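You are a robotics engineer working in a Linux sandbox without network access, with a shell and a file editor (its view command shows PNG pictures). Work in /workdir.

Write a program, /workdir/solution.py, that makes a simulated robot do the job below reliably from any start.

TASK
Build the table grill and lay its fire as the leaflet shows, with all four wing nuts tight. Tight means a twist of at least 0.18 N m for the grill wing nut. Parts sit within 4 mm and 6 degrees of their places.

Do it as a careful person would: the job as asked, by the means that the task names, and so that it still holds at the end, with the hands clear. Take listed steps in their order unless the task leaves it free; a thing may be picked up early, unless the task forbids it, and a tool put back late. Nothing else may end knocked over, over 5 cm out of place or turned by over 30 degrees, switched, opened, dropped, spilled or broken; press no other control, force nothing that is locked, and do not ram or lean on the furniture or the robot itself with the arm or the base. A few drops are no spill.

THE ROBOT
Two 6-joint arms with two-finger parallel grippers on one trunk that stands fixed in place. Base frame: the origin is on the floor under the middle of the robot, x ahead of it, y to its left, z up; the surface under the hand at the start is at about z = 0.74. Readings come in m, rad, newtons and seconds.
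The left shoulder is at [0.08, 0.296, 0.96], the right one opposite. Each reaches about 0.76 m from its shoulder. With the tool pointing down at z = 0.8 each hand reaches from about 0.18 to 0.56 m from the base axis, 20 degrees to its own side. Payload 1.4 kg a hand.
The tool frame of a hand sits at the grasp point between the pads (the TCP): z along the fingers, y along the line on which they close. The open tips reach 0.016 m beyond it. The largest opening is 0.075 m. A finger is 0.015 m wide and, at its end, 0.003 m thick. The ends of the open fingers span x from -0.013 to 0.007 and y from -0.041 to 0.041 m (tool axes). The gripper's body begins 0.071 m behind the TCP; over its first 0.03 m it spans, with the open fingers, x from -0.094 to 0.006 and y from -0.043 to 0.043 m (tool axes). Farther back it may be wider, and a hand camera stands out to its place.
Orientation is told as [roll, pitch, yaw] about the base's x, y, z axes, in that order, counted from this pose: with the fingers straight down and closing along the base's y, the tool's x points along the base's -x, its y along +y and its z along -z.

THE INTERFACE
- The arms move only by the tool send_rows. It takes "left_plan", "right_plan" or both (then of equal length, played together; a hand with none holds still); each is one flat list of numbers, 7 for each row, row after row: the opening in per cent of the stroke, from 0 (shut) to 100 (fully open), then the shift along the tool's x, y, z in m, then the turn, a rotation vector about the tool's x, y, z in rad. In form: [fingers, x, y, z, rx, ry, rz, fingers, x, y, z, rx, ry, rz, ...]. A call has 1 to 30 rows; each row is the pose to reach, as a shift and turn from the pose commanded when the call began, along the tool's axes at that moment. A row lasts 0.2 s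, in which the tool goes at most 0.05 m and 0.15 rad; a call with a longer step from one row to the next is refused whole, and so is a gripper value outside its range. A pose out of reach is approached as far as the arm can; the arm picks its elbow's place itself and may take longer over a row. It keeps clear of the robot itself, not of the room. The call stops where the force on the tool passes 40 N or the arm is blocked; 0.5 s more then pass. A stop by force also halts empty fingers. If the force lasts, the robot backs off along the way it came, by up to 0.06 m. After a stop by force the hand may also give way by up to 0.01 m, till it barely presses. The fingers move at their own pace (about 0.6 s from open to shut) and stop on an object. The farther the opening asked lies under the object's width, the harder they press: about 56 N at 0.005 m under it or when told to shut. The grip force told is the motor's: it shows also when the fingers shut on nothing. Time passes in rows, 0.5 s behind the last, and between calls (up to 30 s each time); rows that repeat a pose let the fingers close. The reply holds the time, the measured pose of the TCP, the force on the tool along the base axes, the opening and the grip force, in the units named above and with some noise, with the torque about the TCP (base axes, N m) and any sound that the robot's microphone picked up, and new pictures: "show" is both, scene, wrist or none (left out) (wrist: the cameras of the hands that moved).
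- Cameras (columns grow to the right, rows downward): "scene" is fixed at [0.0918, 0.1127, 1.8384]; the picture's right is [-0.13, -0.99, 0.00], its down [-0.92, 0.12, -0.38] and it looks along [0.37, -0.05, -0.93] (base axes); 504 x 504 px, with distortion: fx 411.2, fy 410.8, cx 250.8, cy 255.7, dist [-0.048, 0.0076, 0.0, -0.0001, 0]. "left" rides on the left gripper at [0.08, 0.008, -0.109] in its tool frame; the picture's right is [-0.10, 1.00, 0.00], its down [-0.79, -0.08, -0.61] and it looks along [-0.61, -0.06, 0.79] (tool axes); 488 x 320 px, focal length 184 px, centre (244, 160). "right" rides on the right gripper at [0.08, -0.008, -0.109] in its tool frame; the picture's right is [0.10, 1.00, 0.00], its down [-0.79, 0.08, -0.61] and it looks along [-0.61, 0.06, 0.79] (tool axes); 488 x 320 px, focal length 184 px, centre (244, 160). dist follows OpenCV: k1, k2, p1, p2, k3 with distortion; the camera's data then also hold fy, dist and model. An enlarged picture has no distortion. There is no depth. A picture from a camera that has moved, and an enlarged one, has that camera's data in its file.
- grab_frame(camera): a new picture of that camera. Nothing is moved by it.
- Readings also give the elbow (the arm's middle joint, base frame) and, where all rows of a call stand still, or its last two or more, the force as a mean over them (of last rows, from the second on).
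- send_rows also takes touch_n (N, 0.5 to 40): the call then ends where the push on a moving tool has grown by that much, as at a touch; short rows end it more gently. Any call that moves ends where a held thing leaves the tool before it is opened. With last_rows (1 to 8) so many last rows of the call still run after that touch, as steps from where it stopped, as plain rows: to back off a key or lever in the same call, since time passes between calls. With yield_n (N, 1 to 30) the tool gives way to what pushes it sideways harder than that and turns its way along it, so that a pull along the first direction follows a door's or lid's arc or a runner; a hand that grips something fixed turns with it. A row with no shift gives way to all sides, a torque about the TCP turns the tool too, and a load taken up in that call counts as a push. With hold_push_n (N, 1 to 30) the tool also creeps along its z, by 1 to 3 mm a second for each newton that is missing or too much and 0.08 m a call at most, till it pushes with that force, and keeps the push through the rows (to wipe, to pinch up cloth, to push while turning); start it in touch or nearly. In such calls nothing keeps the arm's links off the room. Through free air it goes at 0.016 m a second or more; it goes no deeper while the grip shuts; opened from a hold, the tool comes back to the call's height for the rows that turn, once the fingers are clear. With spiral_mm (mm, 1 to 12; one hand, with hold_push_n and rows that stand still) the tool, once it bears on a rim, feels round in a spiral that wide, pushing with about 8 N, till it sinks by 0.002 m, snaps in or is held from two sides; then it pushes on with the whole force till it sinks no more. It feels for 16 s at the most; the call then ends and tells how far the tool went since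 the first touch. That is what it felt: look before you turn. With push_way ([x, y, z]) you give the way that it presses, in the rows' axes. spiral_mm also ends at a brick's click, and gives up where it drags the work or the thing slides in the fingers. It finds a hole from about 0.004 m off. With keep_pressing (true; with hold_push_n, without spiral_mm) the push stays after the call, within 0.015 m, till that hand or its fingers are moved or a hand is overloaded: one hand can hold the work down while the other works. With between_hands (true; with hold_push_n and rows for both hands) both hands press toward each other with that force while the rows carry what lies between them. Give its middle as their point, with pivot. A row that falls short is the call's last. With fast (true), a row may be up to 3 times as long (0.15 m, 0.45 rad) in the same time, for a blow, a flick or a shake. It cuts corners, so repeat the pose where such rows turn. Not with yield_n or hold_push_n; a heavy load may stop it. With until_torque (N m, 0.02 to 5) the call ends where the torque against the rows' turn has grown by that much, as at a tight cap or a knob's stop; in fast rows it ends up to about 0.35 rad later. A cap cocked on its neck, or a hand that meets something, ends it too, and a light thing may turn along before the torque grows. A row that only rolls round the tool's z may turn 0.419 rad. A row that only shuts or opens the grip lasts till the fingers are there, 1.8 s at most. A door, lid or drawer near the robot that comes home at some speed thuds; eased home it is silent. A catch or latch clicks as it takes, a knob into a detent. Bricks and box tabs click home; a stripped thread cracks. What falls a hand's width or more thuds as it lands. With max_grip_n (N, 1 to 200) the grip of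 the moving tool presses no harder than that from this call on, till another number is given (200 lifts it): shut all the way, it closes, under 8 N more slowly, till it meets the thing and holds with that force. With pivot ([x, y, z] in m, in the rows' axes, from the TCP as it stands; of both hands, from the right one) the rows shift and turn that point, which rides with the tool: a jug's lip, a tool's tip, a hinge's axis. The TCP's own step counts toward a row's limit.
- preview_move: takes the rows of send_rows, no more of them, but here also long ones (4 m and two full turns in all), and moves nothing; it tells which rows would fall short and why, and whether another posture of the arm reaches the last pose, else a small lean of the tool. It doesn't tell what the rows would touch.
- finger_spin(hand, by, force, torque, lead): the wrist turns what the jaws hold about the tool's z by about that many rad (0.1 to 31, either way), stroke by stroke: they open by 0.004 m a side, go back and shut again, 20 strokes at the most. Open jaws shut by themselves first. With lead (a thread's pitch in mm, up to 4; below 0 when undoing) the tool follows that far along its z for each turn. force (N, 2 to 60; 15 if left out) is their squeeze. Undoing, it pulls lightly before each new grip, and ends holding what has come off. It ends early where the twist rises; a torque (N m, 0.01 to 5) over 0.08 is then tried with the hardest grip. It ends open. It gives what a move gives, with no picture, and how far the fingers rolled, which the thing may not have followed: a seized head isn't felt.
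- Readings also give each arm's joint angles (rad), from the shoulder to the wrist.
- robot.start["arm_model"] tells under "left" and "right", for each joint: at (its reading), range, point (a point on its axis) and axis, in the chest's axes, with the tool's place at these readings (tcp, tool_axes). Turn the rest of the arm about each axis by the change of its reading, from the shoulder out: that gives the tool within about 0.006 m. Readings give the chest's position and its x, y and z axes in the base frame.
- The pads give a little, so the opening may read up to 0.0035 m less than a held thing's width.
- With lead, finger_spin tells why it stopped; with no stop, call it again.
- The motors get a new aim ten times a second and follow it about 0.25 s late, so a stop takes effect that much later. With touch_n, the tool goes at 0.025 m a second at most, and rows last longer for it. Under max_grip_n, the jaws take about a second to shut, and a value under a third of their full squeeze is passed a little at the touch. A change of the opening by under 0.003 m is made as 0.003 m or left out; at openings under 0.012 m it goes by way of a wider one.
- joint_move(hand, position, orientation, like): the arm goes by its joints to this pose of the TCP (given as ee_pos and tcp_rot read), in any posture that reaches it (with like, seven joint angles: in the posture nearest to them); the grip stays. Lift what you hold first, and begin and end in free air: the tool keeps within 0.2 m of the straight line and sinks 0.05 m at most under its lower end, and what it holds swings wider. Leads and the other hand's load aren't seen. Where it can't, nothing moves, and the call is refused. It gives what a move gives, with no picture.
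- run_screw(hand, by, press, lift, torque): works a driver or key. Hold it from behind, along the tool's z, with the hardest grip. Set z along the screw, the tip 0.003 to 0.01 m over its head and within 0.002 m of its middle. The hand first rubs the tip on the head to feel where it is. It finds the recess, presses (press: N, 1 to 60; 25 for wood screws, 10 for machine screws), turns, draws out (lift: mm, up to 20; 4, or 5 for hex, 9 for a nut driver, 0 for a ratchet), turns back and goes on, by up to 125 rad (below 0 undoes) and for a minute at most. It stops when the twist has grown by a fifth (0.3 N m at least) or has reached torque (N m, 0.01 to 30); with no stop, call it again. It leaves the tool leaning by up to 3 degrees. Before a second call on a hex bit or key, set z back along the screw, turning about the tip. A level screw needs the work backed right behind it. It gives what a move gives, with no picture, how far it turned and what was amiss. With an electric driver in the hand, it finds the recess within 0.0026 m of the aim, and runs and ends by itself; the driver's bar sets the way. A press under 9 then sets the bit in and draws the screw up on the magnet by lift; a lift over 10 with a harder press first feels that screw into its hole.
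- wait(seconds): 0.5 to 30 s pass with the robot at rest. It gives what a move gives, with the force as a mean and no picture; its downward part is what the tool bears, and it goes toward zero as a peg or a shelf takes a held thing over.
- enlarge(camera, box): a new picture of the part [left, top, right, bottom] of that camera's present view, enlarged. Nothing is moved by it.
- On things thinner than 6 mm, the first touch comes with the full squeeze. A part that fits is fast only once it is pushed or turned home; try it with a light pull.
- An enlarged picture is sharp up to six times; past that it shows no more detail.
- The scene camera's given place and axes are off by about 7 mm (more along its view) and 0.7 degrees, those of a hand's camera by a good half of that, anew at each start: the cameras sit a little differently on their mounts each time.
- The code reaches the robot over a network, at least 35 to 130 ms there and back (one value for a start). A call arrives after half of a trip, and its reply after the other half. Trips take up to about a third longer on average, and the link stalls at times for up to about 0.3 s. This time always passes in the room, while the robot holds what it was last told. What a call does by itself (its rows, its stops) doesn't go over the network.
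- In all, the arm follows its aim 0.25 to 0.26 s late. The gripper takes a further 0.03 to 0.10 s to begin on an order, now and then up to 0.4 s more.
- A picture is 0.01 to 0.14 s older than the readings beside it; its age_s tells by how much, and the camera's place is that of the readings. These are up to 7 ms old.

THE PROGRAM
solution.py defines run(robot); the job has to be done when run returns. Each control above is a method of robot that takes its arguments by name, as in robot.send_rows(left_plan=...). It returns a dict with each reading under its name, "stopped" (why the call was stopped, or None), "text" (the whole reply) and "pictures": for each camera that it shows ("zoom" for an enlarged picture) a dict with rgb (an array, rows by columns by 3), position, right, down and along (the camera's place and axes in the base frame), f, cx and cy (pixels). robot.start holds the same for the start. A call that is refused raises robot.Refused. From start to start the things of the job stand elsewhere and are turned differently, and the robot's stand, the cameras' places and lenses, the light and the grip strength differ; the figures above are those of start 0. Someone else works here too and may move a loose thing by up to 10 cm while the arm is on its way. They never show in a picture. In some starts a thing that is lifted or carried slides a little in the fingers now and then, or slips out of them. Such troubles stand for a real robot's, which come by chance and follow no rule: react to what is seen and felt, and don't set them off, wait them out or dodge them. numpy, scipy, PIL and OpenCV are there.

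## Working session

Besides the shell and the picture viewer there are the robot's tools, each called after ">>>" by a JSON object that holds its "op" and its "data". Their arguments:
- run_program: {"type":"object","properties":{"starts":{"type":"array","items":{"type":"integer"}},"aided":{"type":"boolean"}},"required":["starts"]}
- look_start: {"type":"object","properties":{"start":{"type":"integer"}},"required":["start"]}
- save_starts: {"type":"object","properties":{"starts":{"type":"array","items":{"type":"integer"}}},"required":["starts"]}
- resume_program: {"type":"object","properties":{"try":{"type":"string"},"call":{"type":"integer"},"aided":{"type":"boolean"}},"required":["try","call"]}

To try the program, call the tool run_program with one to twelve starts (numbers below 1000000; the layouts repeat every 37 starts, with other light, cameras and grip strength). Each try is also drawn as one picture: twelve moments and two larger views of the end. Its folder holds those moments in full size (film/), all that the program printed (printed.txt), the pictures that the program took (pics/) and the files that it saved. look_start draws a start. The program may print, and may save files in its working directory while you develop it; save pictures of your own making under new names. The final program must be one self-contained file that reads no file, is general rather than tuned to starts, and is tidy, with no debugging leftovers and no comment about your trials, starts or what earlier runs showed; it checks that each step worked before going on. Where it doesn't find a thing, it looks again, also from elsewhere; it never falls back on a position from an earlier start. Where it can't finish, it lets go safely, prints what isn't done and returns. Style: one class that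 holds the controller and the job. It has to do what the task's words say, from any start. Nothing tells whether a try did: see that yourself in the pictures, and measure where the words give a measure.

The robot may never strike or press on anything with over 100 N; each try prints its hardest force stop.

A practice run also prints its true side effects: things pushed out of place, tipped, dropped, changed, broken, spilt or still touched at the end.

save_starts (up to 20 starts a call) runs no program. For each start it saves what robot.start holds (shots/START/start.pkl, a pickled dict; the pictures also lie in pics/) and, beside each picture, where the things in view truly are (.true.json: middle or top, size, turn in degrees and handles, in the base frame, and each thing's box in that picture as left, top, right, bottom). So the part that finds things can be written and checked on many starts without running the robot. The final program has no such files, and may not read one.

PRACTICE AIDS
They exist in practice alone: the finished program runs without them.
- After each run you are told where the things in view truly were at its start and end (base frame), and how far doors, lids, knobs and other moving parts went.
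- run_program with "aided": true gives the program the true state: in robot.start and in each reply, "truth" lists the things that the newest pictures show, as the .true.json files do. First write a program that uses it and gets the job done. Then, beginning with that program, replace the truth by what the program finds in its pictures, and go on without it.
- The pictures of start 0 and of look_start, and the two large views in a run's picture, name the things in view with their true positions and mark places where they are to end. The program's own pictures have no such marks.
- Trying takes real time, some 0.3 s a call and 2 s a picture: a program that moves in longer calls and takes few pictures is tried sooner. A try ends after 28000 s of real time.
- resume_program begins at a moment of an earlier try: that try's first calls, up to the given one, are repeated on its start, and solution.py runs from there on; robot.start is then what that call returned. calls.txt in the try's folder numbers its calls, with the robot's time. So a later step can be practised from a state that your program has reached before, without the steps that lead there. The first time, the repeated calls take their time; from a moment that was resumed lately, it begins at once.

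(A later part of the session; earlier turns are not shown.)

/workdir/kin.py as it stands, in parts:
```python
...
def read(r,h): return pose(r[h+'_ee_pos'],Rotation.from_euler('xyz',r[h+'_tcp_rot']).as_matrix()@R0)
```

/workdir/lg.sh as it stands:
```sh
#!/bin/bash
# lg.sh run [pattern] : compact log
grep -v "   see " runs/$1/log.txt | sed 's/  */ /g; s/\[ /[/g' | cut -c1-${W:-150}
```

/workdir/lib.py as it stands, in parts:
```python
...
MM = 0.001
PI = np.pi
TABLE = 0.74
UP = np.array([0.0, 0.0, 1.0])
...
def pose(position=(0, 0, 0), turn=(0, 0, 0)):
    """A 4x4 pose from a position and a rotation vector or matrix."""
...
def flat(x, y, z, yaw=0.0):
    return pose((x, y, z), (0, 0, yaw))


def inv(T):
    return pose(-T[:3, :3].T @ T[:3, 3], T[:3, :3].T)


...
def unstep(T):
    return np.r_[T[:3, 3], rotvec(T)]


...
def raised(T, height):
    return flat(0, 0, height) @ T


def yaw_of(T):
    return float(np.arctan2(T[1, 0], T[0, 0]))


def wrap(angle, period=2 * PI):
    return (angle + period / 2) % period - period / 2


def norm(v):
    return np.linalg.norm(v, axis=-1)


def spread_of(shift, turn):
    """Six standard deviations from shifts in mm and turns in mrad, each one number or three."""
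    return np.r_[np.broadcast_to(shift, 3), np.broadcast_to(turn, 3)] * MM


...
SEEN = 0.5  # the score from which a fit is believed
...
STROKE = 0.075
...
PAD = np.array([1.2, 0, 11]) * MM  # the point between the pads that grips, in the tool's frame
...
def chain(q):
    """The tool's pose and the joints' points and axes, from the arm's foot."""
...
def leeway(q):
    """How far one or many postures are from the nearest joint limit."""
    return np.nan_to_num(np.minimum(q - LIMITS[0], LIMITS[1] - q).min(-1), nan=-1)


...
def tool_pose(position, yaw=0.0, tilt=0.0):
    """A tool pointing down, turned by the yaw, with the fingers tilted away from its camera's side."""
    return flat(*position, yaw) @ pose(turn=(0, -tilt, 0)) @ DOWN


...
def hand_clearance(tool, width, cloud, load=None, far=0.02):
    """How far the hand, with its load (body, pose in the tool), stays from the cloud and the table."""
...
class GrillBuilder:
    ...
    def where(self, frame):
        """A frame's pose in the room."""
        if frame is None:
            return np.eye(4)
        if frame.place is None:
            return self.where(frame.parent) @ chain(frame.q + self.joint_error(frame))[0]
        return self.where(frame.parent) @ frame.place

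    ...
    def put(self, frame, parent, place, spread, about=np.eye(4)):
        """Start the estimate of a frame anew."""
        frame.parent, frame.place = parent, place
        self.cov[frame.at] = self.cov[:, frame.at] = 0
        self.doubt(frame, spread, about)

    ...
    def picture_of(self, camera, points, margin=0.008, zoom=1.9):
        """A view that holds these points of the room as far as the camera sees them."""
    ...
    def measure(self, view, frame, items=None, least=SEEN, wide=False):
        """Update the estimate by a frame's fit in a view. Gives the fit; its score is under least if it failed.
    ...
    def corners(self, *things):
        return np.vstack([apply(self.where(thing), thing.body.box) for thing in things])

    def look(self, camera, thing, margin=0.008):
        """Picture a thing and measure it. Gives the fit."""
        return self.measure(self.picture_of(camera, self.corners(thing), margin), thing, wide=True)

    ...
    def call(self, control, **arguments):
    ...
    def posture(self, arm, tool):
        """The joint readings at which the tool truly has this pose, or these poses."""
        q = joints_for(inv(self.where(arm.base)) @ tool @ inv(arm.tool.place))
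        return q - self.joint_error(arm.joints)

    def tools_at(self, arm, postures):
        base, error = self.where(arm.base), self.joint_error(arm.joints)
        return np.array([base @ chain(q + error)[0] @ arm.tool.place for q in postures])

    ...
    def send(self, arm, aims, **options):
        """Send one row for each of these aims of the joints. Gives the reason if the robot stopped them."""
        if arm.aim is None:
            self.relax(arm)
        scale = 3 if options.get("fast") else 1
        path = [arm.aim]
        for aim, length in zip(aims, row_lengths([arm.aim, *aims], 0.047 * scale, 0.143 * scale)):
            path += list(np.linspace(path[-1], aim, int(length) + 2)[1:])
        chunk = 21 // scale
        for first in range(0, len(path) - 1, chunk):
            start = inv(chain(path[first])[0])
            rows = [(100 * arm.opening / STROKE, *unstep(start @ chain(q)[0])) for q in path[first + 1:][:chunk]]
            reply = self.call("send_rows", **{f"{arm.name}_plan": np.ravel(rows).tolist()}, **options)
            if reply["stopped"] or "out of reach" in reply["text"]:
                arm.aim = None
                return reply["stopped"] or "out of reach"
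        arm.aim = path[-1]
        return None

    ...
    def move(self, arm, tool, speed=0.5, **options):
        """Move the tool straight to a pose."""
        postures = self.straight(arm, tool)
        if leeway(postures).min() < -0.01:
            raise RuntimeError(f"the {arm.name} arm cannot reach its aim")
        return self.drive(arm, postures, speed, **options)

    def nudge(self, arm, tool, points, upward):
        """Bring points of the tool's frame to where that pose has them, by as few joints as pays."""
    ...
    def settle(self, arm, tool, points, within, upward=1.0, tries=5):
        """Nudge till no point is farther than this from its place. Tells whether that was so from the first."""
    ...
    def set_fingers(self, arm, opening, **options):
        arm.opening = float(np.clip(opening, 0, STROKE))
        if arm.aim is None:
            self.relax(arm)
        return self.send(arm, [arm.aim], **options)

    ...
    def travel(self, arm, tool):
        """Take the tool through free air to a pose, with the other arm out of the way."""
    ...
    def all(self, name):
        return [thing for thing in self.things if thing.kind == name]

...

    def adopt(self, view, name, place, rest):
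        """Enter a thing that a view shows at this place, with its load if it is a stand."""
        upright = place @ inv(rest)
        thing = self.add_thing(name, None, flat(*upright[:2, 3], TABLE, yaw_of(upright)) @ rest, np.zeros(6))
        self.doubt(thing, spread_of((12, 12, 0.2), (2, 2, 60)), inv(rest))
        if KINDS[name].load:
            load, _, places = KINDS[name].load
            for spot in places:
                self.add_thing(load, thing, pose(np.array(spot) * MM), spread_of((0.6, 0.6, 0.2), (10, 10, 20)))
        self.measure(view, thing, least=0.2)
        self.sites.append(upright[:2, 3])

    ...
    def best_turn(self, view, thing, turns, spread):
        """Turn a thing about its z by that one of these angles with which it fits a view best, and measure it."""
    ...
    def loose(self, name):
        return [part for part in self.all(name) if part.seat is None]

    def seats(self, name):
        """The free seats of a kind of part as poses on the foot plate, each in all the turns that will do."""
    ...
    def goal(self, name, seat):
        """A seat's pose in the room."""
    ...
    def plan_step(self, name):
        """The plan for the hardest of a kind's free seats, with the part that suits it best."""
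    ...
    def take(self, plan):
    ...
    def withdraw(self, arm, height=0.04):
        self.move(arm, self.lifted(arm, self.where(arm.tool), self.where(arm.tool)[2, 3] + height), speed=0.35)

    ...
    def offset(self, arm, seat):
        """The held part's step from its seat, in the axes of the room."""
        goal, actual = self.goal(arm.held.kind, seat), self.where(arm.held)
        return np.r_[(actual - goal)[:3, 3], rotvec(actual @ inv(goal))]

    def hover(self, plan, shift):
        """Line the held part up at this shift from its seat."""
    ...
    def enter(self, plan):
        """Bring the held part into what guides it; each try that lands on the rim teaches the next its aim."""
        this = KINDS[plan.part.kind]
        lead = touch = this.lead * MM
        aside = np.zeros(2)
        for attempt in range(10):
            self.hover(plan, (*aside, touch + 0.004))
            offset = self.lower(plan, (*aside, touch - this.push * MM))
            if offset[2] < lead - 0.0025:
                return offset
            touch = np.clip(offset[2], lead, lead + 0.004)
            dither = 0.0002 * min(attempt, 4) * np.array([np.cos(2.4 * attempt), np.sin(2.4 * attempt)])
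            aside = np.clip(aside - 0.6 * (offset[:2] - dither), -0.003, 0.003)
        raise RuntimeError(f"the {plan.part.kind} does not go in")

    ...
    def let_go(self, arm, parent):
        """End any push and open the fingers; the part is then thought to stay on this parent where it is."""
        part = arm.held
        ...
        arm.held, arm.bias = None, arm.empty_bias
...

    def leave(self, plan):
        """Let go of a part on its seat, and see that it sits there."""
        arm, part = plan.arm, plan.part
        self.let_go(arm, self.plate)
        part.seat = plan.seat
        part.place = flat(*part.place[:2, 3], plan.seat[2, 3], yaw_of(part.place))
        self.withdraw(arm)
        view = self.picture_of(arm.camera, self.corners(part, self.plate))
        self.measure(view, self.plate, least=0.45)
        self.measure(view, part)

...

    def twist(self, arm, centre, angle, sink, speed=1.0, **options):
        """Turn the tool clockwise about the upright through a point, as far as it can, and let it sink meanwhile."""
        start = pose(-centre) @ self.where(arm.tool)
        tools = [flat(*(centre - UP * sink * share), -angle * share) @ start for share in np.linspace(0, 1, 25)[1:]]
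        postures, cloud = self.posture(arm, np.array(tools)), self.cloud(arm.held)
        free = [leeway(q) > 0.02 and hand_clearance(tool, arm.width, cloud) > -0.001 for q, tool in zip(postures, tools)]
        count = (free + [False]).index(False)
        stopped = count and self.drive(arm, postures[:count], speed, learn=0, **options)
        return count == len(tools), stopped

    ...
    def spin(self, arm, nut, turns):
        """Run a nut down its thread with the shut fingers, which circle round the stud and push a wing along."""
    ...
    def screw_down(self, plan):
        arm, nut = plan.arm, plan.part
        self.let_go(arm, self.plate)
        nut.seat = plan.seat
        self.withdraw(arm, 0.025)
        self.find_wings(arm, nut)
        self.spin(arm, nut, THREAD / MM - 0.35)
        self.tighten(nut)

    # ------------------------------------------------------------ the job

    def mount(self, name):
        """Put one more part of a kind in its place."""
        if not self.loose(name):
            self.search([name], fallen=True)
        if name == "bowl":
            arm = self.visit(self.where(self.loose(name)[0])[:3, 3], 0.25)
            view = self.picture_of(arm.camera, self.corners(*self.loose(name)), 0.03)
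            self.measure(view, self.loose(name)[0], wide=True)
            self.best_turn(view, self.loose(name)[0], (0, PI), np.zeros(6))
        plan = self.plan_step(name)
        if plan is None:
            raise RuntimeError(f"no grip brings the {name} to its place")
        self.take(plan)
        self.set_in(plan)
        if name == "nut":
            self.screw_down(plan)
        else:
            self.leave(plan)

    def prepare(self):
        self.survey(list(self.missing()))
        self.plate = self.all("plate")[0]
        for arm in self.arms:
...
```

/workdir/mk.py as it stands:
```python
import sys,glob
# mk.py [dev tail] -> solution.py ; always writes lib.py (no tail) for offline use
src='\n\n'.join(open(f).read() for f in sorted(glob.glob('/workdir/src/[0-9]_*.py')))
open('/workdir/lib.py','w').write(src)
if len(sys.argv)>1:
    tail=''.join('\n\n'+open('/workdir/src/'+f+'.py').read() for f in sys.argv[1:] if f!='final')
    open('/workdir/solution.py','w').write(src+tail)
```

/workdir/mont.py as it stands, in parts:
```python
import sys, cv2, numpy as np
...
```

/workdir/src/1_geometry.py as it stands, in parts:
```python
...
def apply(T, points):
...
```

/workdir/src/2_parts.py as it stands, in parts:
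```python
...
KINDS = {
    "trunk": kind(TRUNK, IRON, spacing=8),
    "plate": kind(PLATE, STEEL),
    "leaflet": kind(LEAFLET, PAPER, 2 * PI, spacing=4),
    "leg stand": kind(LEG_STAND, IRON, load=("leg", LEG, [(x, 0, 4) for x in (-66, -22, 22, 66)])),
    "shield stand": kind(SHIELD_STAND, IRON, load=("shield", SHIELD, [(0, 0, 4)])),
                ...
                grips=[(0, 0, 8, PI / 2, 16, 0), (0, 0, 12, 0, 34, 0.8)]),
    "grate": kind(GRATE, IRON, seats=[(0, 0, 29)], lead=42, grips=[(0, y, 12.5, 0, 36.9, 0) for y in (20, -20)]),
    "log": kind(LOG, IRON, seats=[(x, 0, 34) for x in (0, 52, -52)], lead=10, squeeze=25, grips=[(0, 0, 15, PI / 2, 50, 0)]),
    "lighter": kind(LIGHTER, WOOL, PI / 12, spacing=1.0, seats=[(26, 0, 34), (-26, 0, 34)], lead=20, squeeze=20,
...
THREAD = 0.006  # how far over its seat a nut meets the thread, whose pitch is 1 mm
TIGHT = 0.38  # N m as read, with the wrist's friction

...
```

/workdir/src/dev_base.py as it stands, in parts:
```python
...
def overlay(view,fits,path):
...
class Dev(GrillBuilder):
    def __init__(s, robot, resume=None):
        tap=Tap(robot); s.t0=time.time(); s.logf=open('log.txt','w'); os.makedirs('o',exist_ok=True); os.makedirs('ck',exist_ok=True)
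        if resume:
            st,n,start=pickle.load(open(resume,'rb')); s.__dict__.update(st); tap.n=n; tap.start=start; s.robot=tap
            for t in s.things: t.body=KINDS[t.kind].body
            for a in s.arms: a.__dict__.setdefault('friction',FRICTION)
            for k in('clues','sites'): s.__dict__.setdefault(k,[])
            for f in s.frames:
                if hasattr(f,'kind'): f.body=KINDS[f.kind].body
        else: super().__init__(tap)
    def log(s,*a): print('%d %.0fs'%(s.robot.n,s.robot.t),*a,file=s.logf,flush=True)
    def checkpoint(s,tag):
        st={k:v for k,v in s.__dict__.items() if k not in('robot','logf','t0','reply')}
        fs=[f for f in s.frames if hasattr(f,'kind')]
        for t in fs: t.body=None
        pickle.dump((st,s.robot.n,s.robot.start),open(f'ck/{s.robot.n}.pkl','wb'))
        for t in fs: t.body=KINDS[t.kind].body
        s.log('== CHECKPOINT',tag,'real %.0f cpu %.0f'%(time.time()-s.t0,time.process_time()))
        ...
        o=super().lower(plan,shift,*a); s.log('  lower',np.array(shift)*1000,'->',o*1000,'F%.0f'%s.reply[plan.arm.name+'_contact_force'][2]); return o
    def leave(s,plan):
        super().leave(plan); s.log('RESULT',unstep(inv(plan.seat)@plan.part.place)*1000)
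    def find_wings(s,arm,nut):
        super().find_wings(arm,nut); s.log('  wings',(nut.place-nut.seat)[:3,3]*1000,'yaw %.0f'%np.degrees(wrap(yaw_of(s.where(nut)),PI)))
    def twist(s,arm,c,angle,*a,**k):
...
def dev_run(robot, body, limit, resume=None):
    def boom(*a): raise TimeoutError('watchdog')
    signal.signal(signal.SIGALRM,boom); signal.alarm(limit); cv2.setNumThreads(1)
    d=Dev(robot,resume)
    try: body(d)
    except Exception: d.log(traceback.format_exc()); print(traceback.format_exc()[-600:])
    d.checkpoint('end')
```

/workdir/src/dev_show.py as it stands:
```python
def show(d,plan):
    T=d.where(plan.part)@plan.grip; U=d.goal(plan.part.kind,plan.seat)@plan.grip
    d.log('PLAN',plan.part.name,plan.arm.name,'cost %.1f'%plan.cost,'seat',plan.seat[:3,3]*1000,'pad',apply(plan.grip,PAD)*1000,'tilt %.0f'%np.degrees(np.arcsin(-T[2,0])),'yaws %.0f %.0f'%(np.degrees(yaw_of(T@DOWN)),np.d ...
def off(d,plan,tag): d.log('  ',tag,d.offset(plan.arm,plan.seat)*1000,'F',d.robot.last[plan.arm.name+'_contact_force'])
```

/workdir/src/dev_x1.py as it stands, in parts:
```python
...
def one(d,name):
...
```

```bash
cd /workdir; R=runs/019_start1; sed -n '/^545 /,/^557 /p' $R/calls.log | cut -c1-130 | sed 's/  */ /g'; sed -n '/PLAN grate/,$p' $R/log.txt | grep "see grate" | cut -c1-90 | sed 's/  */ /g' | head -12; ls $R/o | awk '$1>"1043"' | tr '\n' ' '; python3 mont.py v/m.png 3 0.6 $R/o/{0550,0557,1085,1104,1110,1119}.jpg
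```

```text
1048 1108s see grate 6 0.79 1975 [-0.5 -0.4 -2.2 -5.1 -1.1 7. ] m1.2
1050 1110s see grate 6 0.77 1829 [ 0.7 -1.8 -0.5 -2.5 -0.7 -2. ] m1.4
1052 1111s see grate 6 0.79 1786 [ 0.2 -1.5 -1.2 -1.4 2. -3.3] m1.8
1060 1120s see grate 6 0.75 1650 [ 0.1 -0.3 0.2 -2. -1.3 -1.6] m0.1
1065 1126s see grate 6 0.76 1675 [ 0. -0.4 0.2 -1.1 -0.4 -0.9] m0.1
1070 1129s see grate 6 0.78 1663 [ 0.1 0. 0. 3.8 -1.8 1.3] m1.9
1077 1132s see grate 6 0.77 1662 [ 0. -0.6 -0.2 -21.7 -5.5 2.9] m0.3
1085 1137s see grate 6 0.79 1666 [ 0.1 -0.7 -0.4 -26.2 -9.9 -2.9] m0.3
1090 1139s see grate 6 0.79 1662 [-0. 0.3 -0.2 -3.4 -0.3 2. ] m1.8
1096 1141s see grate 6 0.79 1671 [-0.1 0.1 -0.1 -3.4 -0.8 0.6] m1.9
1104 1146s see grate 6 0.71 1681 [ 0. -0.7 -1.7 -42.2 1.9 -3.6] m0.6
1107 1151s see grate 6 0.00 0 [0. 0. 0. 0. 0. 0.] m0.0
1043.jpg 1048.jpg 1050.jpg 1052.jpg 1060.jpg 1065.jpg 1070.jpg 1077.jpg 1085.jpg 1090.jpg 1096.jpg 1104.jpg 1107.jpg 1110.jpg 1113.jpg 1116.jpg 1119.jpg [ WARN:0@0.008] global loadsave.cpp:275 findDecoder imread_('runs/019_start1/o/0550.jpg'): can't open/read file: check file path/integrity
Traceback (most recent call last):
  File "/workdir/mont.py", line 6, in <module>
    ims=[cv2.resize(i,None,fx=sc,fy=sc,interpolation=cv2.INTER_CUBIC if sc>1 else cv2.INTER_AREA) for i in ims]
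         ~~~~~~~~~~^^^^^^^^^^^^^^^^^^^^^^^^^^^^^^^^^^^^^^^^^^^^^^^^^^^^^^^^^^^^^^^^^^^^^^^^^^^^^^
cv2.error: OpenCV(4.12.0) /io/opencv/modules/imgproc/src/resize.cpp:4208: error: (-215:Assertion failed) !ssize.empty() in function 'resize'
```

```bash
cd /workdir; R=runs/019_start1; head -3 $R/calls.log | cut -c1-100; awk '$1>=545 && $1<=557' $R/calls.log | cut -c1-110 | sed 's/  */ /g'; python3 mont.py v/m.png 3 0.55 $R/o/{0548,0557,1052,1085,1104,1110}.jpg || ls $R/o | awk '$1>"0540" && $1<"0560"'
```

```text
487 383.4 send_rows {'left_plan': 15} None [0.4, -0.1, 1.9] [0.01, 0.09, -0.03] 0.054 0.2 ["left joi
489 384.7 send_rows {'left_plan': 3} None [0.1, 0.3, 1.9] [0.02, 0.09, 0.02] 0.054 0.0 ["left joints
491 386.1 send_rows {'left_plan': 3} None [1.0, 0.2, 2.2] [-0.08, 0.08, -0.04] 0.054 0.1 ["left join
546 421.2 send_rows {'left_plan': 16} None [1.2, -1.8, -1.1] [0.08, 0.01, -0.06] 0.0 43.5 ["left joints allow 
549 423.0 send_rows {'left_plan': 4} None [0.1, 0.5, 2.4] [0.03, 0.07, -0.07] 0.0 44.0 ["left joints allow a t
550 427.8 send_rows {'left_plan': 21} None [9.6, -6.1, 2.5] [0.05, 0.11, -0.07] 0.0 43.9 ["left joints allow a
551 432.6 send_rows {'left_plan': 21} None [8.3, -5.6, 1.4] [0.05, 0.13, -0.05] 0.0 43.9 ["left joints allow a
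552 437.3 send_rows {'left_plan': 21} None [4.0, -1.5, 3.4] [0.05, 0.18, -0.07] 0.0 43.5 ["left joints allow a
553 438.7 send_rows {'left_plan': 4} None [-4.6, 3.7, -2.7] [-0.03, -0.09, 0.0] 0.0 43.9 ["left joints allow a
554 439.7 send_rows {'left_plan': 1} None [-3.9, 2.6, -2.4] [-0.06, -0.04, -0.03] 0.0498 0.1 ["left joints all
```

View /workdir/v/m.png

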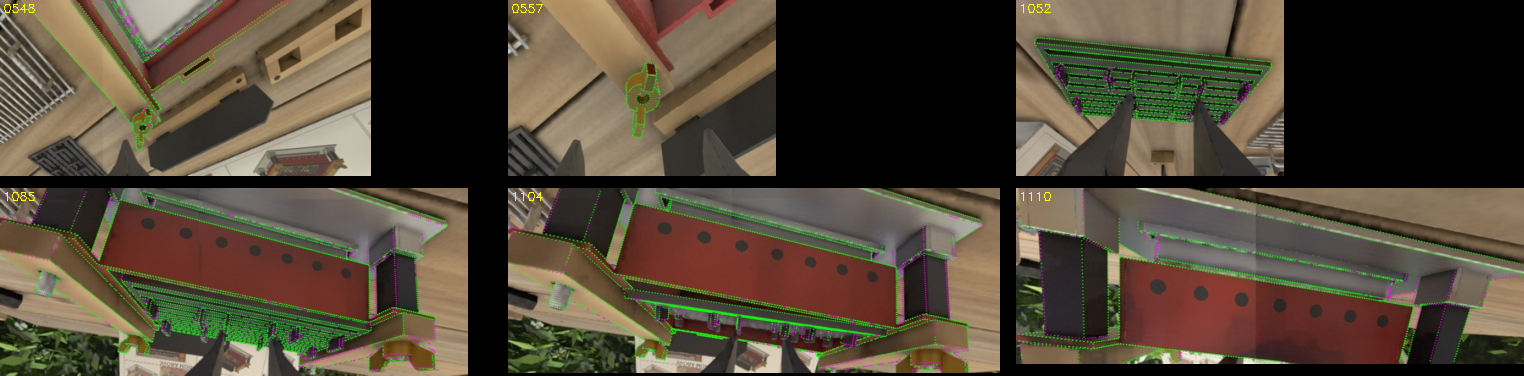

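```bash
cd /workdir; R=runs/019_start1; awk '$1>=1060 && $1<=1105' $R/calls.log | cut -c1-100 | sed 's/  */ /g;s/send_rows//'; sed -n '/PLAN grate/,$p' $R/log.txt | grep -E "see (plate|bowl)" | cut -c1-90 | sed 's/  */ /g' | head -12
cat > src/dev_x3.py <<'E'
def body(d):
    nut=[n for n in d.all('nut') if n.seat is not None][0]; arm=d.arms[0]
    drive=d.drive
    def slow(arm,postures,speed=1.0,**k):
        if speed!=.2: return drive(arm,postures,speed,**k)
        for i in range(0,15,2):
            drive(arm,postures[i:i+2],speed,**k)
            v=d.picture_of(arm.camera,d.corners(nut),.012); overlay(v,[],'o/s%02d.jpg'%i)
            d.log('tip',(apply(d.where(arm.tool),(.0015,0,.016))-d.where(nut)[:3,3])*1000,'want',(apply(d.tools_at(arm,[postures[i+1]])[0],(.0015,0,.016))-d.where(nut)[:3,3])*1000,'tilt %.0f'%np.degrees(np.arccos(-d.where(arm.tool)[2,2])))
    d.drive=slow
    d.spin(arm,nut,5.6)
def run(robot): dev_run(robot,body,500,resume='/workdir/runs/019_start1/ck/545.pkl')
E
python3 mk.py dev_base dev_show dev_x3
```

```text
1061 1125.9  {'right_plan': 20} None [-7.6, -14.5, -5.1] [0.07, -0.08, 0.03] 0.0367 52.3 ["
1066 1128.7  {'right_plan': 6} None [4.6, 8.9, -4.0] [0.02, 0.18, -0.04] 0.0367 52.5 ["righ
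1071 1130.2  {'right_plan': 1} None [-2.0, -2.2, -5.2] [0.02, 0.12, 0.03] 0.0367 52.5 ["rig
1072 1131.0  {'right_plan': 1} None [-2.1, -4.5, -5.0] [0.05, 0.14, 0.03] 0.0367 53.0 ["rig
1073 1131.8  {'right_plan': 1} None [-3.4, -8.4, -5.6] [0.05, 0.13, 0.0] 0.0367 52.1 ["righ
1078 1133.5  {'right_plan': 1} None [0.2, 1.7, -3.9] [-0.01, 0.17, 0.05] 0.0367 52.5 ["righ
1079 1134.3  {'right_plan': 1} None [-1.5, -3.5, -4.6] [0.12, 0.08, -0.02] 0.0367 52.0 ["ri
1080 1135.1  {'right_plan': 1} None [-2.7, -4.2, -5.3] [0.03, -0.02, -0.04] 0.0367 52.2 ["r
1081 1136.7  {'right_plan': 5} None [1.3, 7.9, -1.4] [0.03, 0.16, 0.03] 0.0367 51.8 ["right
1086 1138.7  {'right_plan': 3} None [2.8, 6.4, -6.2] [0.12, 0.09, 0.04] 0.0367 51.4 ["right
1091 1140.2  {'right_plan': 1} None [-1.1, -3.4, -5.2] [0.09, 0.07, 0.08] 0.0367 51.9 ["rig
1092 1141.0  {'right_plan': 1} None [-4.5, -10.6, -5.4] [0.19, 0.14, 0.0] 0.0367 52.1 ["rig
1097 1142.6  {'right_plan': 1} None [0.5, -0.4, -7.4] [0.04, 0.0, -0.02] 0.0367 51.8 ["righ
1098 1143.4  {'right_plan': 1} None [-0.5, -2.1, -2.6] [0.02, 0.13, 0.01] 0.0367 52.2 ["rig
1099 1144.2  {'right_plan': 1} None [2.6, 3.6, -4.2] [-0.04, -0.01, -0.01] 0.0367 51.7 ["ri
1100 1146.0  {'right_plan': 6} None [1.2, 2.1, -1.3] [0.14, 0.16, 0.0] 0.0364 51.9 ["right 
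1105 1150.7  {'right_plan': 16} None [-0.2, 1.7, -2.1] [-0.06, 0.16, -0.15] 0.0364 51.4 ["r
1065 1126s see plate 1 0.61 1582 [ 0. -0.1 0. -0.6 -1.7 1.4] m0.4
1065 1126s see bowl 3 0.73 455 [ 0. 0.1 -0.3 -1.4 -1.1 -0.1] m0.7
1070 1129s see plate 1 0.60 1627 [ 2. 0.5 2.9 -4.6 -3.9 4.6] m1.6
1070 1129s see bowl 3 0.82 366 [-0.1 0. -0. -1. -0.4 -0.4] m0.4
1077 1132s see plate 1 0.59 1822 [ 0.1 0.2 -0.3 -0.5 0.4 0.9] m0.6
1077 1132s see bowl 3 0.73 504 [-0.1 0.1 -0. 0.6 -0.2 -0.5] m0.5
1085 1137s see plate 1 0.60 1687 [-1.6 -2.7 0.9 -2.4 -1.2 -4.7] m1.8
1085 1137s see bowl 3 0.79 429 [ 0.1 0. 0.1 -0.2 -0.6 -0.7] m0.4
1090 1139s see plate 1 0.61 1982 [ 0.5 -0.4 1.1 -0.6 -2. -0.4] m0.8
1090 1139s see bowl 3 0.78 633 [-0.1 0.1 -0. -0.1 -0.8 -0.3] m0.6
1096 1141s see plate 1 0.63 1969 [ 1.1 2.3 -0.6 0.5 1.6 5.4] m2.3
1096 1141s see bowl 3 0.80 641 [-0.1 -0. -0.1 0.4 -0.5 -0.2] m0.6
```

>>> {"op": "resume_program", "data": {"try": "019_start1", "call": 545}}

```text
start 1: the program crashed; ended at 417 s after 0 calls; force stops 0; side effects: none; picture: runs/020_start1/film.png
truly, at the start (base frame, m): grill foot plate middle [0.4, 0.121, 0.752], turned -93.0 degrees; ash pan middle [0.297, 0.546, 0.748], turned -108.0 degrees; grill leg middle [0.535, 0.281, 0.789], turned -90.0 degrees; grill leg middle [0.535, 0.237, 0.789], turned -90.0 degrees; grill leg middle [0.535, 0.193, 0.789], turned -90.0 degrees; grill leg middle [0.535, 0.149, 0.789], turned -90.0 degrees; fire bowl middle [0.529, 0.493, 0.762], turned 64.0 degrees; grill handle middle [0.273, 0.197, 0.747], turned -15.0 degrees; grill handle middle [0.237, 0.009, 0.747], turned -13.0 degrees; charcoal grate middle [0.524, -0.173, 0.747], turned 168.0 degrees; charcoal log middle [0.21,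 -0.299, 0.754], turned 27.0 degrees; charcoal log middle [0.293, -0.278, 0.754], turned 97.0 degrees; charcoal log middle [0.61, -0.303, 0.754], turned -61.0 degrees; wood-wool firelighter middle [0.267, -0.126, 0.755], turned -56.0 degrees; wood-wool firelighter middle [0.291, -0.003, 0.755], turned -77.0 degrees; cooking rack middle [0.356, -0.12, 0.759], turned -98.0 degrees
truly, at the end (base frame, m): grill foot plate middle [0.4, 0.121, 0.752], turned -93.0 degrees; ash pan middle [0.4, 0.121, 0.754], turned 87.0 degrees; grill leg middle [0.449, 0.018, 0.791], turned -93.0 degrees; grill leg middle [0.351, 0.225, 0.791], turned -3.0 degrees; grill leg middle [0.46, 0.218, 0.791], turned -3.0 degrees; grill leg middle [0.34, 0.024, 0.791], turned 177.0 degrees; fire bowl middle [0.4, 0.121, 0.789], turned -93.0 degrees; grill handle middle [0.406, 0.221, 0.818], turned -93.0 degrees; grill handle middle [0.394, 0.021, 0.818], turned 87.0 degrees; charcoal grate middle [0.524, -0.173, 0.747], turned 168.0 degrees; charcoal log middle [0.21, -0.299, 0.754], turned 27.0 degrees; charcoal log middle [0.293, -0.278, 0.754], turned 97.0 degrees; charcoal log middle [0.61, -0.303, 0.754], turned -61.0 degrees; wood-wool firelighter middle [0.267, -0.126, 0.755], turned -56.0 degrees; wood-wool firelighter middle [0.291, -0.003, 0.755], turned -77.0 degrees; cooking rack middle [0.356, -0.12, 0.759], turned -98.0 degrees
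 recent call last):
  File "solution.py", line 1662, in dev_run
    try: body(d)
         ~~~~^^^
  File "solution.py", line 1683, in body
    d.spin(arm,nut,5.6)
    ~~~~~~^^^^^^^^^^^^^
  File "solution.py", line 1652, in spin
    def spin(s,*a): s.checkpoint('spin'); return super().spin(*a)
                    ~~~~~~~~~~~~^^^^^^^^
  File "solution.py", line 1631, in checkpoint
    pickle.dump((st,s.robot.n,s.robot.start),open(f'ck/{s.robot.n}.pkl','wb'))
    ~~~~~~~~~~~^^^^^^^^^^^^^^^^^^^^^^^^^^^^^^^^^^^^^^^^^^^^^^^^^^^^^^^^^^^^^^^
AttributeError: Can't get local object 'body.<locals>.slow'

Traceback (most recent call last):
  File "solution.py", line 1684, in run
    def run(robot): dev_run(robot,body,500,resume='/workdir/runs/019_start1/ck/545.pkl')
                    ~~~~~~~^^^^^^^^^^^^^^^^^^^^^^^^^^^^^^^^^^^^^^^^^^^^^^^^^^^^^^^^^^^^^
  File "solution.py", line 1664, in dev_run
    d.checkpoint('end')
    ~~~~~~~~~~~~^^^^^^^
  File "solution.py", line 1631, in checkpoint
    pickle.dump((st,s.robot.n,s.robot.start),open(f'ck/{s.robot.n}.pkl','wb'))
    ~~~~~~~~~~~^^^^^^^^^^^^^^^^^^^^^^^^^^^^^^^^^^^^^^^^^^^^^^^^^^^^^^^^^^^^^^^
AttributeError: Can't get local object 'body.<locals>.slow'
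```

```bash
cd /workdir; R=$(ls runs | tail -1); ./lg.sh $R | head -20; python3 mont.py v/m.png 4 0.7 runs/$R/o/s*.jpg
```

```text
545 0s Traceback (most recent call last):
 File "solution.py", line 1662, in dev_run
 try: body(d)
 ~~~~^^^
 File "solution.py", line 1683, in body
 d.spin(arm,nut,5.6)
 ~~~~~~^^^^^^^^^^^^^
 File "solution.py", line 1652, in spin
 def spin(s,*a): s.checkpoint('spin'); return super().spin(*a)
 ~~~~~~~~~~~~^^^^^^^^
 File "solution.py", line 1631, in checkpoint
 pickle.dump((st,s.robot.n,s.robot.start),open(f'ck/{s.robot.n}.pkl','wb'))
 ~~~~~~~~~~~^^^^^^^^^^^^^^^^^^^^^^^^^^^^^^^^^^^^^^^^^^^^^^^^^^^^^^^^^^^^^^^
AttributeError: Can't get local object 'body.<locals>.slow'
[ WARN:0@0.007] global loadsave.cpp:275 findDecoder imread_('runs/020_start1/o/s*.jpg'): can't open/read file: check file path/integrity
Traceback (most recent call last):
  File "/workdir/mont.py", line 6, in <module>
    ims=[cv2.resize(i,None,fx=sc,fy=sc,interpolation=cv2.INTER_CUBIC if sc>1 else cv2.INTER_AREA) for i in ims]
         ~~~~~~~~~~^^^^^^^^^^^^^^^^^^^^^^^^^^^^^^^^^^^^^^^^^^^^^^^^^^^^^^^^^^^^^^^^^^^^^^^^^^^^^^
cv2.error: OpenCV(4.12.0) /io/opencv/modules/imgproc/src/resize.cpp:4208: error: (-215:Assertion failed) !ssize.empty() in function 'resize'
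```

View /workdir/v/m.png

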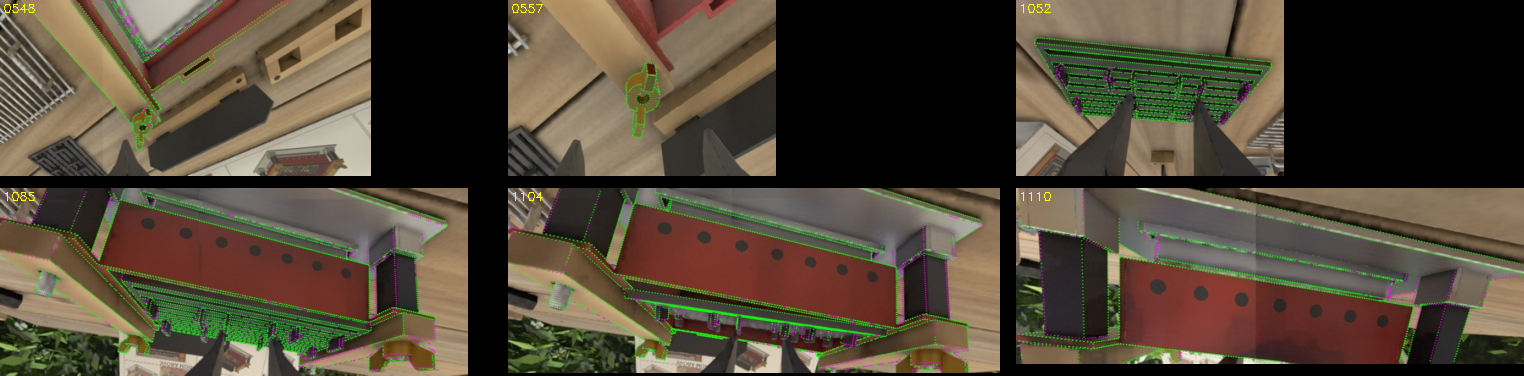

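```bash
cd /workdir; python3 - <<'E'
p='/workdir/src/dev_base.py'; s=open(p).read()
s=s.replace("not in('robot','logf','t0','reply')}","not in('robot','logf','t0','reply') and not callable(v)}")
s=s.replace("    def leave(s,plan):","""    def nudge(s,arm,tool,points,upward):
        m=lambda:(apply(s.where(arm.tool),points)-apply(tool,points)).mean(0)*1000
        a=m(); q=arm.joints.q; r=super().nudge(arm,tool,points,upward); s.log('   see nudge',a,'->',m(),(arm.joints.q-q)*1000); return r
    def leave(s,plan):""")
s=s.replace("print(traceback.format_exc()[-600:])","print(traceback.format_exc()[-120:])")
open(p,'w').write(s)
E
python3 mk.py dev_base dev_show dev_x3
```

```text
(no output)
```

>>> {"op": "resume_program", "data": {"try": "019_start1", "call": 545}}

```text
start 1: the program ran to its end; ended at 437 s after 25 calls; force stops 0; side effects: none; picture: runs/021_start1/film.png
truly, at the start (base frame, m): grill foot plate middle [0.4, 0.121, 0.752], turned -93.0 degrees; ash pan middle [0.297, 0.546, 0.748], turned -108.0 degrees; grill leg middle [0.535, 0.281, 0.789], turned -90.0 degrees; grill leg middle [0.535, 0.237, 0.789], turned -90.0 degrees; grill leg middle [0.535, 0.193, 0.789], turned -90.0 degrees; grill leg middle [0.535, 0.149, 0.789], turned -90.0 degrees; fire bowl middle [0.529, 0.493, 0.762], turned 64.0 degrees; grill handle middle [0.273, 0.197, 0.747], turned -15.0 degrees; grill handle middle [0.237, 0.009, 0.747], turned -13.0 degrees; charcoal grate middle [0.524, -0.173, 0.747], turned 168.0 degrees; charcoal log middle [0.21, -0.299, 0.754], turned 27.0 degrees; charcoal log middle [0.293, -0.278, 0.754], turned 97.0 degrees; charcoal log middle [0.61, -0.303, 0.754], turned -61.0 degrees; wood-wool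 firelighter middle [0.267, -0.126, 0.755], turned -56.0 degrees; wood-wool firelighter middle [0.291, -0.003, 0.755], turned -77.0 degrees; cooking rack middle [0.356, -0.12, 0.759], turned -98.0 degrees
truly, at the end (base frame, m): grill foot plate middle [0.4, 0.121, 0.752], turned -93.0 degrees; ash pan middle [0.4, 0.121, 0.754], turned 87.0 degrees; grill leg middle [0.449, 0.018, 0.791], turned -93.0 degrees; fire bowl middle [0.4, 0.121, 0.788], turned -93.0 degrees; grill handle middle [0.406, 0.22, 0.818], turned -93.0 degrees; grill handle middle [0.394, 0.021, 0.818], turned 87.0 degrees; charcoal grate middle [0.524, -0.173, 0.747], turned 168.0 degrees; charcoal log middle [0.21, -0.299, 0.754], turned 27.0 degrees; charcoal log middle [0.293, -0.278, 0.754], turned 97.0 degrees; charcoal log middle [0.61, -0.303, 0.754], turned -61.0 degrees; wood-wool firelighter middle [0.267, -0.126, 0.755], turned -56.0 degrees; wood-wool firelighter middle [0.291, -0.003, 0.755], turned -77.0 degrees; cooking rack middle [0.356, -0.12, 0.759], turned -98.0 degrees; wind shield middle [0.534, 0.045, 0.783], turned -90.0 degrees; grill wing nut middle [0.359, 0.352, 0.749], turned 24.0 degrees; grill wing nut middle [0.253, 0.352, 0.749], turned -167.0 degrees
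```

```bash
cd /workdir; R=$(ls runs | tail -1); ./lg.sh $R | head -20; python3 mont.py v/m.png 4 0.7 runs/$R/o/s*.jpg
```

```text
545 0s == CHECKPOINT spin real 0 cpu 1
551 424s tip [-14.1 -2. 8.8] want [-13.1 -2.6 11.5] tilt 11
553 425s tip [-12.2 7.9 9.5] want [-8.7 10.2 11.5] tilt 11
555 427s tip [-6.8 10.5 12.6] want [4.7 12.8 11.4] tilt 10
557 428s tip [1.5 1.8 12.7] want [13.7 2.7 11.2] tilt 10
559 430s tip [1.6 -3.6 14.6] want [9.3 -10.1 11.1] tilt 9
561 431s tip [-5.2 -9.4 12.3] want [-4. -12.6 11. ] tilt 11
563 433s tip [-13.6 -1.8 9.2] want [-12.7 -2.4 10.9] tilt 11
565 434s tip [-11. 8.2 9.4] want [-8.2 10.4 10.8] tilt 11
570 437s wings [0.7 -1.3 4.7] yaw -50
570 437s == CHECKPOINT end real 49 cpu 2
```

View /workdir/v/m.png

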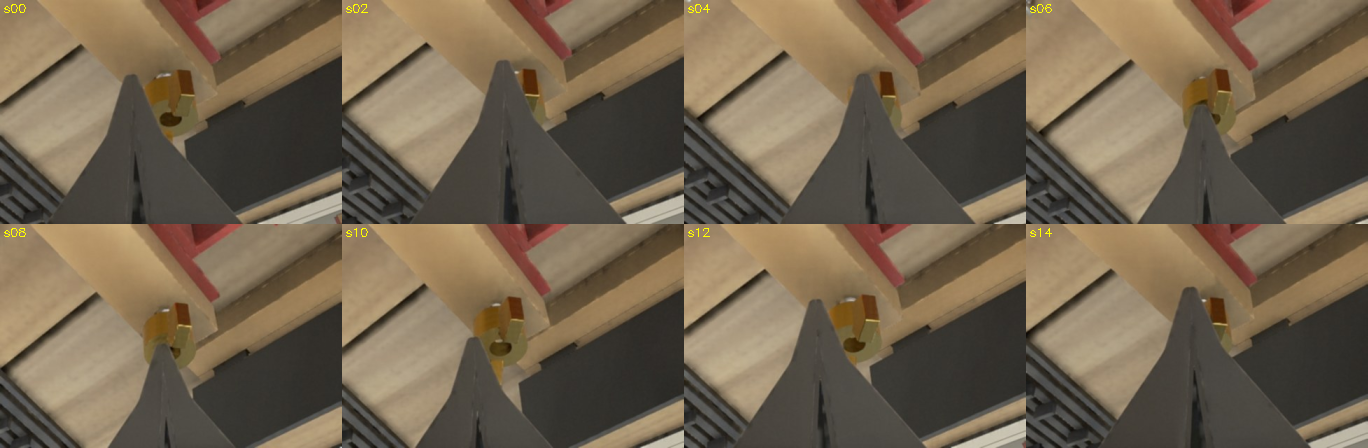

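```bash
cd /workdir
python3 - <<'E'
def rep(a,b):
    global s
    assert a in s,a
    s=s.replace(a,b)
p='/workdir/src/8_work.py'; s=open(p).read()
a=s.index("    def twist(self"); b=s.index("    # ------------------------------------------------------------ the job")
s=s[:a]+'''    def widest_stroke(self, nut):
        """The arm, the tilt and the first and last yaw with which a hand can turn a nut farthest."""
        centre, cloud, choices = apply(self.where(nut), NUT_GRIP), self.cloud(nut), []
        cloud = cloud[cloud[:, 2] > centre[2] - 0.008]
        for arm in self.arms:
            yaws = np.arctan2(*(centre - arm.foot[:3, 3])[1::-1]) + np.arange(2.4, -2.4, -0.1)
            for tilt in np.arange(0, 0.7, 0.11):
                tools = np.array([tool_pose(centre, yaw, tilt) @ pose(-PAD) for yaw in yaws])
                free = [room > 0.04 and hand_clearance(tool, 0.046, cloud) > 0.004
                        for room, tool in zip(leeway(self.posture(arm, tools)), tools)]
                for first, last in np.flatnonzero(np.diff([False, *free, False])).reshape(-1, 2):
                    span = yaws[first] - yaws[last - 1]
                    spare = max(span - 3.5, 0) / 2
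                    choices.append((min(span, 3.5) - tilt, arm, tilt, yaws[first] - spare, yaws[last - 1] + spare))
        if not choices:
            raise RuntimeError("a wing nut cannot be reached")
        return max(choices, key=lambda choice: choice[0])[1:]

    def twist(self, arm, nut, tilt, first, last, lift=0.0, speed=1.0, **options):
        """Turn the tool about a nut's stud from one yaw to another."""
        centre = apply(self.where(nut), NUT_GRIP) + UP * lift
        tools = [tool_pose(centre, yaw, tilt) @ pose(-PAD) for yaw in np.linspace(first, last, 25)[1:]]
        return self.drive(arm, self.posture(arm, np.array(tools)), speed, learn=0, **options)

    def hand_yaw(self, arm, near):
        return near + wrap(yaw_of(self.where(arm.tool) @ flat(0, 0, 0, PI / 2)) - PI / 2 + PI - near)

    def find_wings(self, arm, nut):
        """See how a nut stands on its stud."""
        view = self.picture_of(arm.camera, self.corners(nut), 0.045)
        self.measure(view, self.plate, least=0.45)
        self.put(nut, self.plate, flat(*nut.place[:3, 3], yaw_of(nut.place)), spread_of(0.8, (10, 10, 80)))
        if self.measure(view, nut).score < 0.6:
            if self.best_turn(view, nut, np.arange(8) * PI / 8, spread_of(1.5, (0, 0, 120))).score < SEEN:
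                raise RuntimeError("a wing nut is not seen on its stud")

    def stroke(self, arm, nut, tilt, first, last):
        """Turn the gripped nut on. Tells whether it has come tight."""
        quick = nut.turned + first - last < TURNS - 2
        stopped = self.twist(arm, nut, tilt, first, last, -0.001, 2.8 if quick else 0.8, fast=quick, until_torque=0.22)
        for _ in range(8 if stopped else 0):
            yaw = self.hand_yaw(arm, (first + last) / 2)
            if yaw < last + 0.05:
                break
            self.twist(arm, nut, tilt, yaw, yaw - 0.12, speed=0.4)
            if self.reply[f"{arm.name}_ft_torque"][2] > TIGHT:
                return True
        return False

    def tighten(self, nut):
        """Turn a nut down its thread, stroke by stroke, till it bears the twist."""
        arm, tilt, top, bottom = self.widest_stroke(nut)
        yaw = None
        for _ in range(70):
            # The pads take the hub or the wings' tips, whichever lets the stroke begin sooner.
            wings = yaw_of(self.where(nut))
            quarters = np.floor((top + 0.2 - wings) / (PI / 2))
            first = min(wings + quarters * PI / 2, top)
            last = max(bottom, first - PI if top - first < 0.5 else top - 0.15 - PI)
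            arm.opening = 0.048
            if yaw is None:
                self.travel(arm, raised(tool_pose(apply(self.where(nut), NUT_GRIP), first, tilt) @ pose(-PAD), 0.022))
            else:
                self.twist(arm, nut, tilt, yaw, first, 0.003, 2.8, fast=True)
            self.find_wings(arm, nut)
            grip = tool_pose(apply(self.where(nut), NUT_GRIP), first, tilt) @ pose(-PAD)
            self.move(arm, grip, speed=0.4)
            self.settle(arm, grip, [PAD], 0.002, tries=2)
            self.set_fingers(arm, 0, max_grip_n=200)
            first = self.hand_yaw(arm, first)
            tight = self.stroke(arm, nut, tilt, first, last)
            yaw = self.hand_yaw(arm, (first + last) / 2)
            nut.turned += first - yaw
            nut.place = nut.place @ flat(0, 0, (yaw - first) / (2 * PI) * MM, yaw - first)
            arm.opening = 0.048
            self.drive(arm, [arm.joints.q], learn=0)
            if tight:
                self.withdraw(arm, 0.025)
                self.find_wings(arm, nut)
                if nut.place[2, 3] < nut.seat[2, 3] + 0.002:
                    nut.tight = True
                    return
                yaw = None
        raise RuntimeError("a wing nut does not come tight")

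'''+s[b:]
rep('''        if name == "nut":
            self.screw_down(plan)
        else:
            self.leave(plan)
''','''        self.leave(plan)
        if name == "nut":
            plan.part.turned = 0.0
            self.tighten(plan.part)
''')
rep("part.place = flat(*part.place[:2, 3], plan.seat[2, 3], yaw_of(part.place))","part.place = flat(*part.place[:2, 3], plan.seat[2, 3] + THREAD * (part.kind == \"nut\"), yaw_of(part.place))")
rep('''            if offset[2] < lead - 0.0025:
                return offset
            touch = np.clip(offset[2], lead, lead + 0.004)
''','''            highest = offset[2] + abs(offset[3:5]) @ this.body.high[1::-1]
            if highest < lead - 0.0022:
                return offset
            touch = np.clip(offset[2], lead, lead + 0.004)
''')
rep("self.hover(plan, (*aside, touch + 0.004))","self.hover(plan, (*aside, touch + 0.004 + 0.02 * this.body.high[0]))")
rep('''        plan = self.plan_step(name)
        if plan is None:
            raise RuntimeError(f"no grip brings the {name} to its place")
        self.take(plan)
''','''        plan = self.plan_step(name)
        for _ in range(2):
            relay = self.plan_relay(name, plan.cost - 1.5 if plan else np.inf)
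            if relay:
                self.take(relay)
                self.set_down(relay.arm, relay.spot)
                plan = self.plan_step(name)
        if plan is None:
            raise RuntimeError(f"no grip brings the {name} to its place")
        self.take(plan)
''')
rep('''    def leave(self, plan):''','''    def set_down(self, arm, spot):
        """Put the held part on the table at this pose."""
        part = arm.held
        self.travel(arm, raised(spot @ inv(part.place), 0.025))
        self.look(arm.camera, part)
        self.move(arm, raised(spot @ inv(part.place), -0.005), speed=0.15, learn=0)
        self.let_go(arm, None)
        self.put(part, None, flat(*part.place[:2, 3], TABLE, yaw_of(part.place)), spread_of((3, 3, 0.2), (2, 2, 50)))
        self.withdraw(arm)

    def leave(self, plan):''')
open(p,'w').write(s)

p='/workdir/src/7_plan.py'; s=open(p).read()
s=s.rstrip()+'''

    def free_spots(self, part):
        """Upright poses for a part on the table with room round them, the handiest first."""
        table = ConvexHull(self.sites).equations
        points = np.mgrid[0.24:0.56:0.02, -0.4:0.5:0.02].reshape(2, -1).T
        points = points[(points @ table[:, :2].T + table[:, 2]).max(1) < -0.3 * part.body.high[0]]
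        cloud, used = self.cloud(part), []
        for point in points[np.argsort(norm((points - (0.34, 0)) * (1.5, 1)))]:
            if all(norm(point - other) > 0.05 for other in used):
                near = cloud[norm(cloud[:, :2] - point) < 0.18] * (1, 1, 0) + (0, 0, TABLE + 0.002)
                for yaw in np.arange(0, 2 * PI if part.kind == "bowl" else PI, PI / 6):
                    spot = flat(*point, TABLE, yaw)
                    if (abs(apply(inv(spot), near))[:, :2] - part.body.high[:2]).max(1).min(initial=1) > 0.02:
                        used.append(point)
                        yield spot

    def plan_relay(self, name, limit):
        """The plan to set a part down from where it is brought home at less than this cost, if there is one."""
        goals = [self.goal(name, seat) for seats in self.seats(name) for seat in seats]
        best = None
        for part in self.loose(name) if limit > 0.5 else ():
            for spot in islice(self.free_spots(part), 60):
                second = self.plan(part, goals, KINDS[name].lead * MM + 0.02, spot, limit, checks=30)
                first = second and self.plan(part, [spot], 0.025, limit=(limit - second.cost) / 0.3, checks=30)
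                if first:
                    best, limit, first.spot = first, second.cost + 0.3 * first.cost - 0.1, spot
        return best
'''
open(p,'w').write(s)

p='/workdir/src/2_parts.py'; s=open(p).read()
rep("TIGHT = 0.38","TURNS = 38  # rad from there till it is tight\nNUT_GRIP = (0, 0, 0.0105)\nTIGHT = 0.38")
rep("lead=42, grips=[(0, y, 12.5, 0, 36.9, 0) for y in (20, -20)]","lead=42, play=0.9, push=6,\n                  grips=[(0, y, 11.5, 0, 36.9, 0) for y in (18, -18)]")
rep("grips=[(0, 0, 15, PI / 2, 50, 0)]","grips=[(0, 0, 15, PI / 2, 50, 0), (0, 0, 13, 0, 32, 2)]")
open(p,'w').write(s)

p='/workdir/src/5_job.py'; s=open(p).read()
a=s.index("        chunk = 21 // scale"); b=s.index("            reply = self.call(\"send_rows\"")
s=s[:a]+'''        for first in range(0, len(path) - 1, 30):
            start = inv(chain(path[first])[0])
            rows = [(100 * arm.opening / STROKE, *unstep(start @ chain(q)[0])) for q in path[first + 1:][:30]]
'''+s[b:]
open(p,'w').write(s)

p='/workdir/src/dev_base.py'; s=open(p).read()
a=s.index("    def twist(s"); b=s.index("    def adopt(s")
s=s[:a]+'''    def stroke(s,arm,nut,tilt,first,last):
        w=arm.width; m=(apply(s.where(arm.tool),PAD)-apply(s.where(nut),NUT_GRIP))*1000; r=super().stroke(arm,nut,tilt,first,last)
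        s.log('  stroke %s tilt %.1f %.2f>%.2f at %.2f sum %.1f w %.0f T %.2f h %.1f'%(arm.name[0],tilt,first,last,s.hand_yaw(arm,last),nut.turned,w*1000,s.reply[arm.name+'_ft_torque'][2],(nut.place-nut.seat)[2,3]*1000),m,r); return r
    def set_down(s,arm,spot): s.log('RELAY to',spot[:2,3]*1000,'%.0f'%np.degrees(yaw_of(spot))); return super().set_down(arm,spot)
'''+s[b:]
rep("s.log('  wings'","s.log('   see wings'")
rep("            for k in('clues','sites'): s.__dict__.setdefault(k,[])\n","            s.__dict__.setdefault('clues',[])\n            if not s.__dict__.get('sites'): s.sites=[s.where(t)[:2,3] for t in s.things if t.kind!='trunk']\n")
open(p,'w').write(s)
p='/workdir/src/dev_show.py'; s=open(p).read()
s=s.replace("U=d.goal(plan.part.kind,plan.seat)@plan.grip","U=(d.goal(plan.part.kind,plan.seat) if hasattr(plan,'seat') else plan.spot)@plan.grip").replace("'seat',plan.seat[:3,3]*1000","'seat',plan.seat[:2,3]*1000 if hasattr(plan,'seat') else 'table'")
open(p,'w').write(s)
E
cat > src/dev_x3.py <<'E'
def body1(d):
    bowl=d.all('bowl')[0]; bowl.place=bowl.place@flat(0,0,0,PI); bowl.seat=bowl.seat@flat(0,0,0,PI)
    for n in ['grate']+['log']*3+['lighter']*2+['rack','shield']: d.mount(n)
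def body0(d):
    for n in ['nut']*2: d.mount(n)
def run(robot):
    if robot.start['time']<390: dev_run(robot,body1,2000,resume='/workdir/runs/015_start1/ck/486.pkl')
    else: dev_run(robot,body0,2000,resume='/workdir/runs/015_start0/ck/514.pkl')
E
python3 mk.py dev_base dev_show dev_x3; python3 -c "
from lib import *
import lib
T=tool_pose((0,0,0),.7,.3); print(wrap(yaw_of(T @ flat(0, 0, 0, PI / 2)) - PI / 2 + PI), np.arctan2(-T[0,1],T[1,1]))"
```

```text
-2.441592653589793 0.7
```

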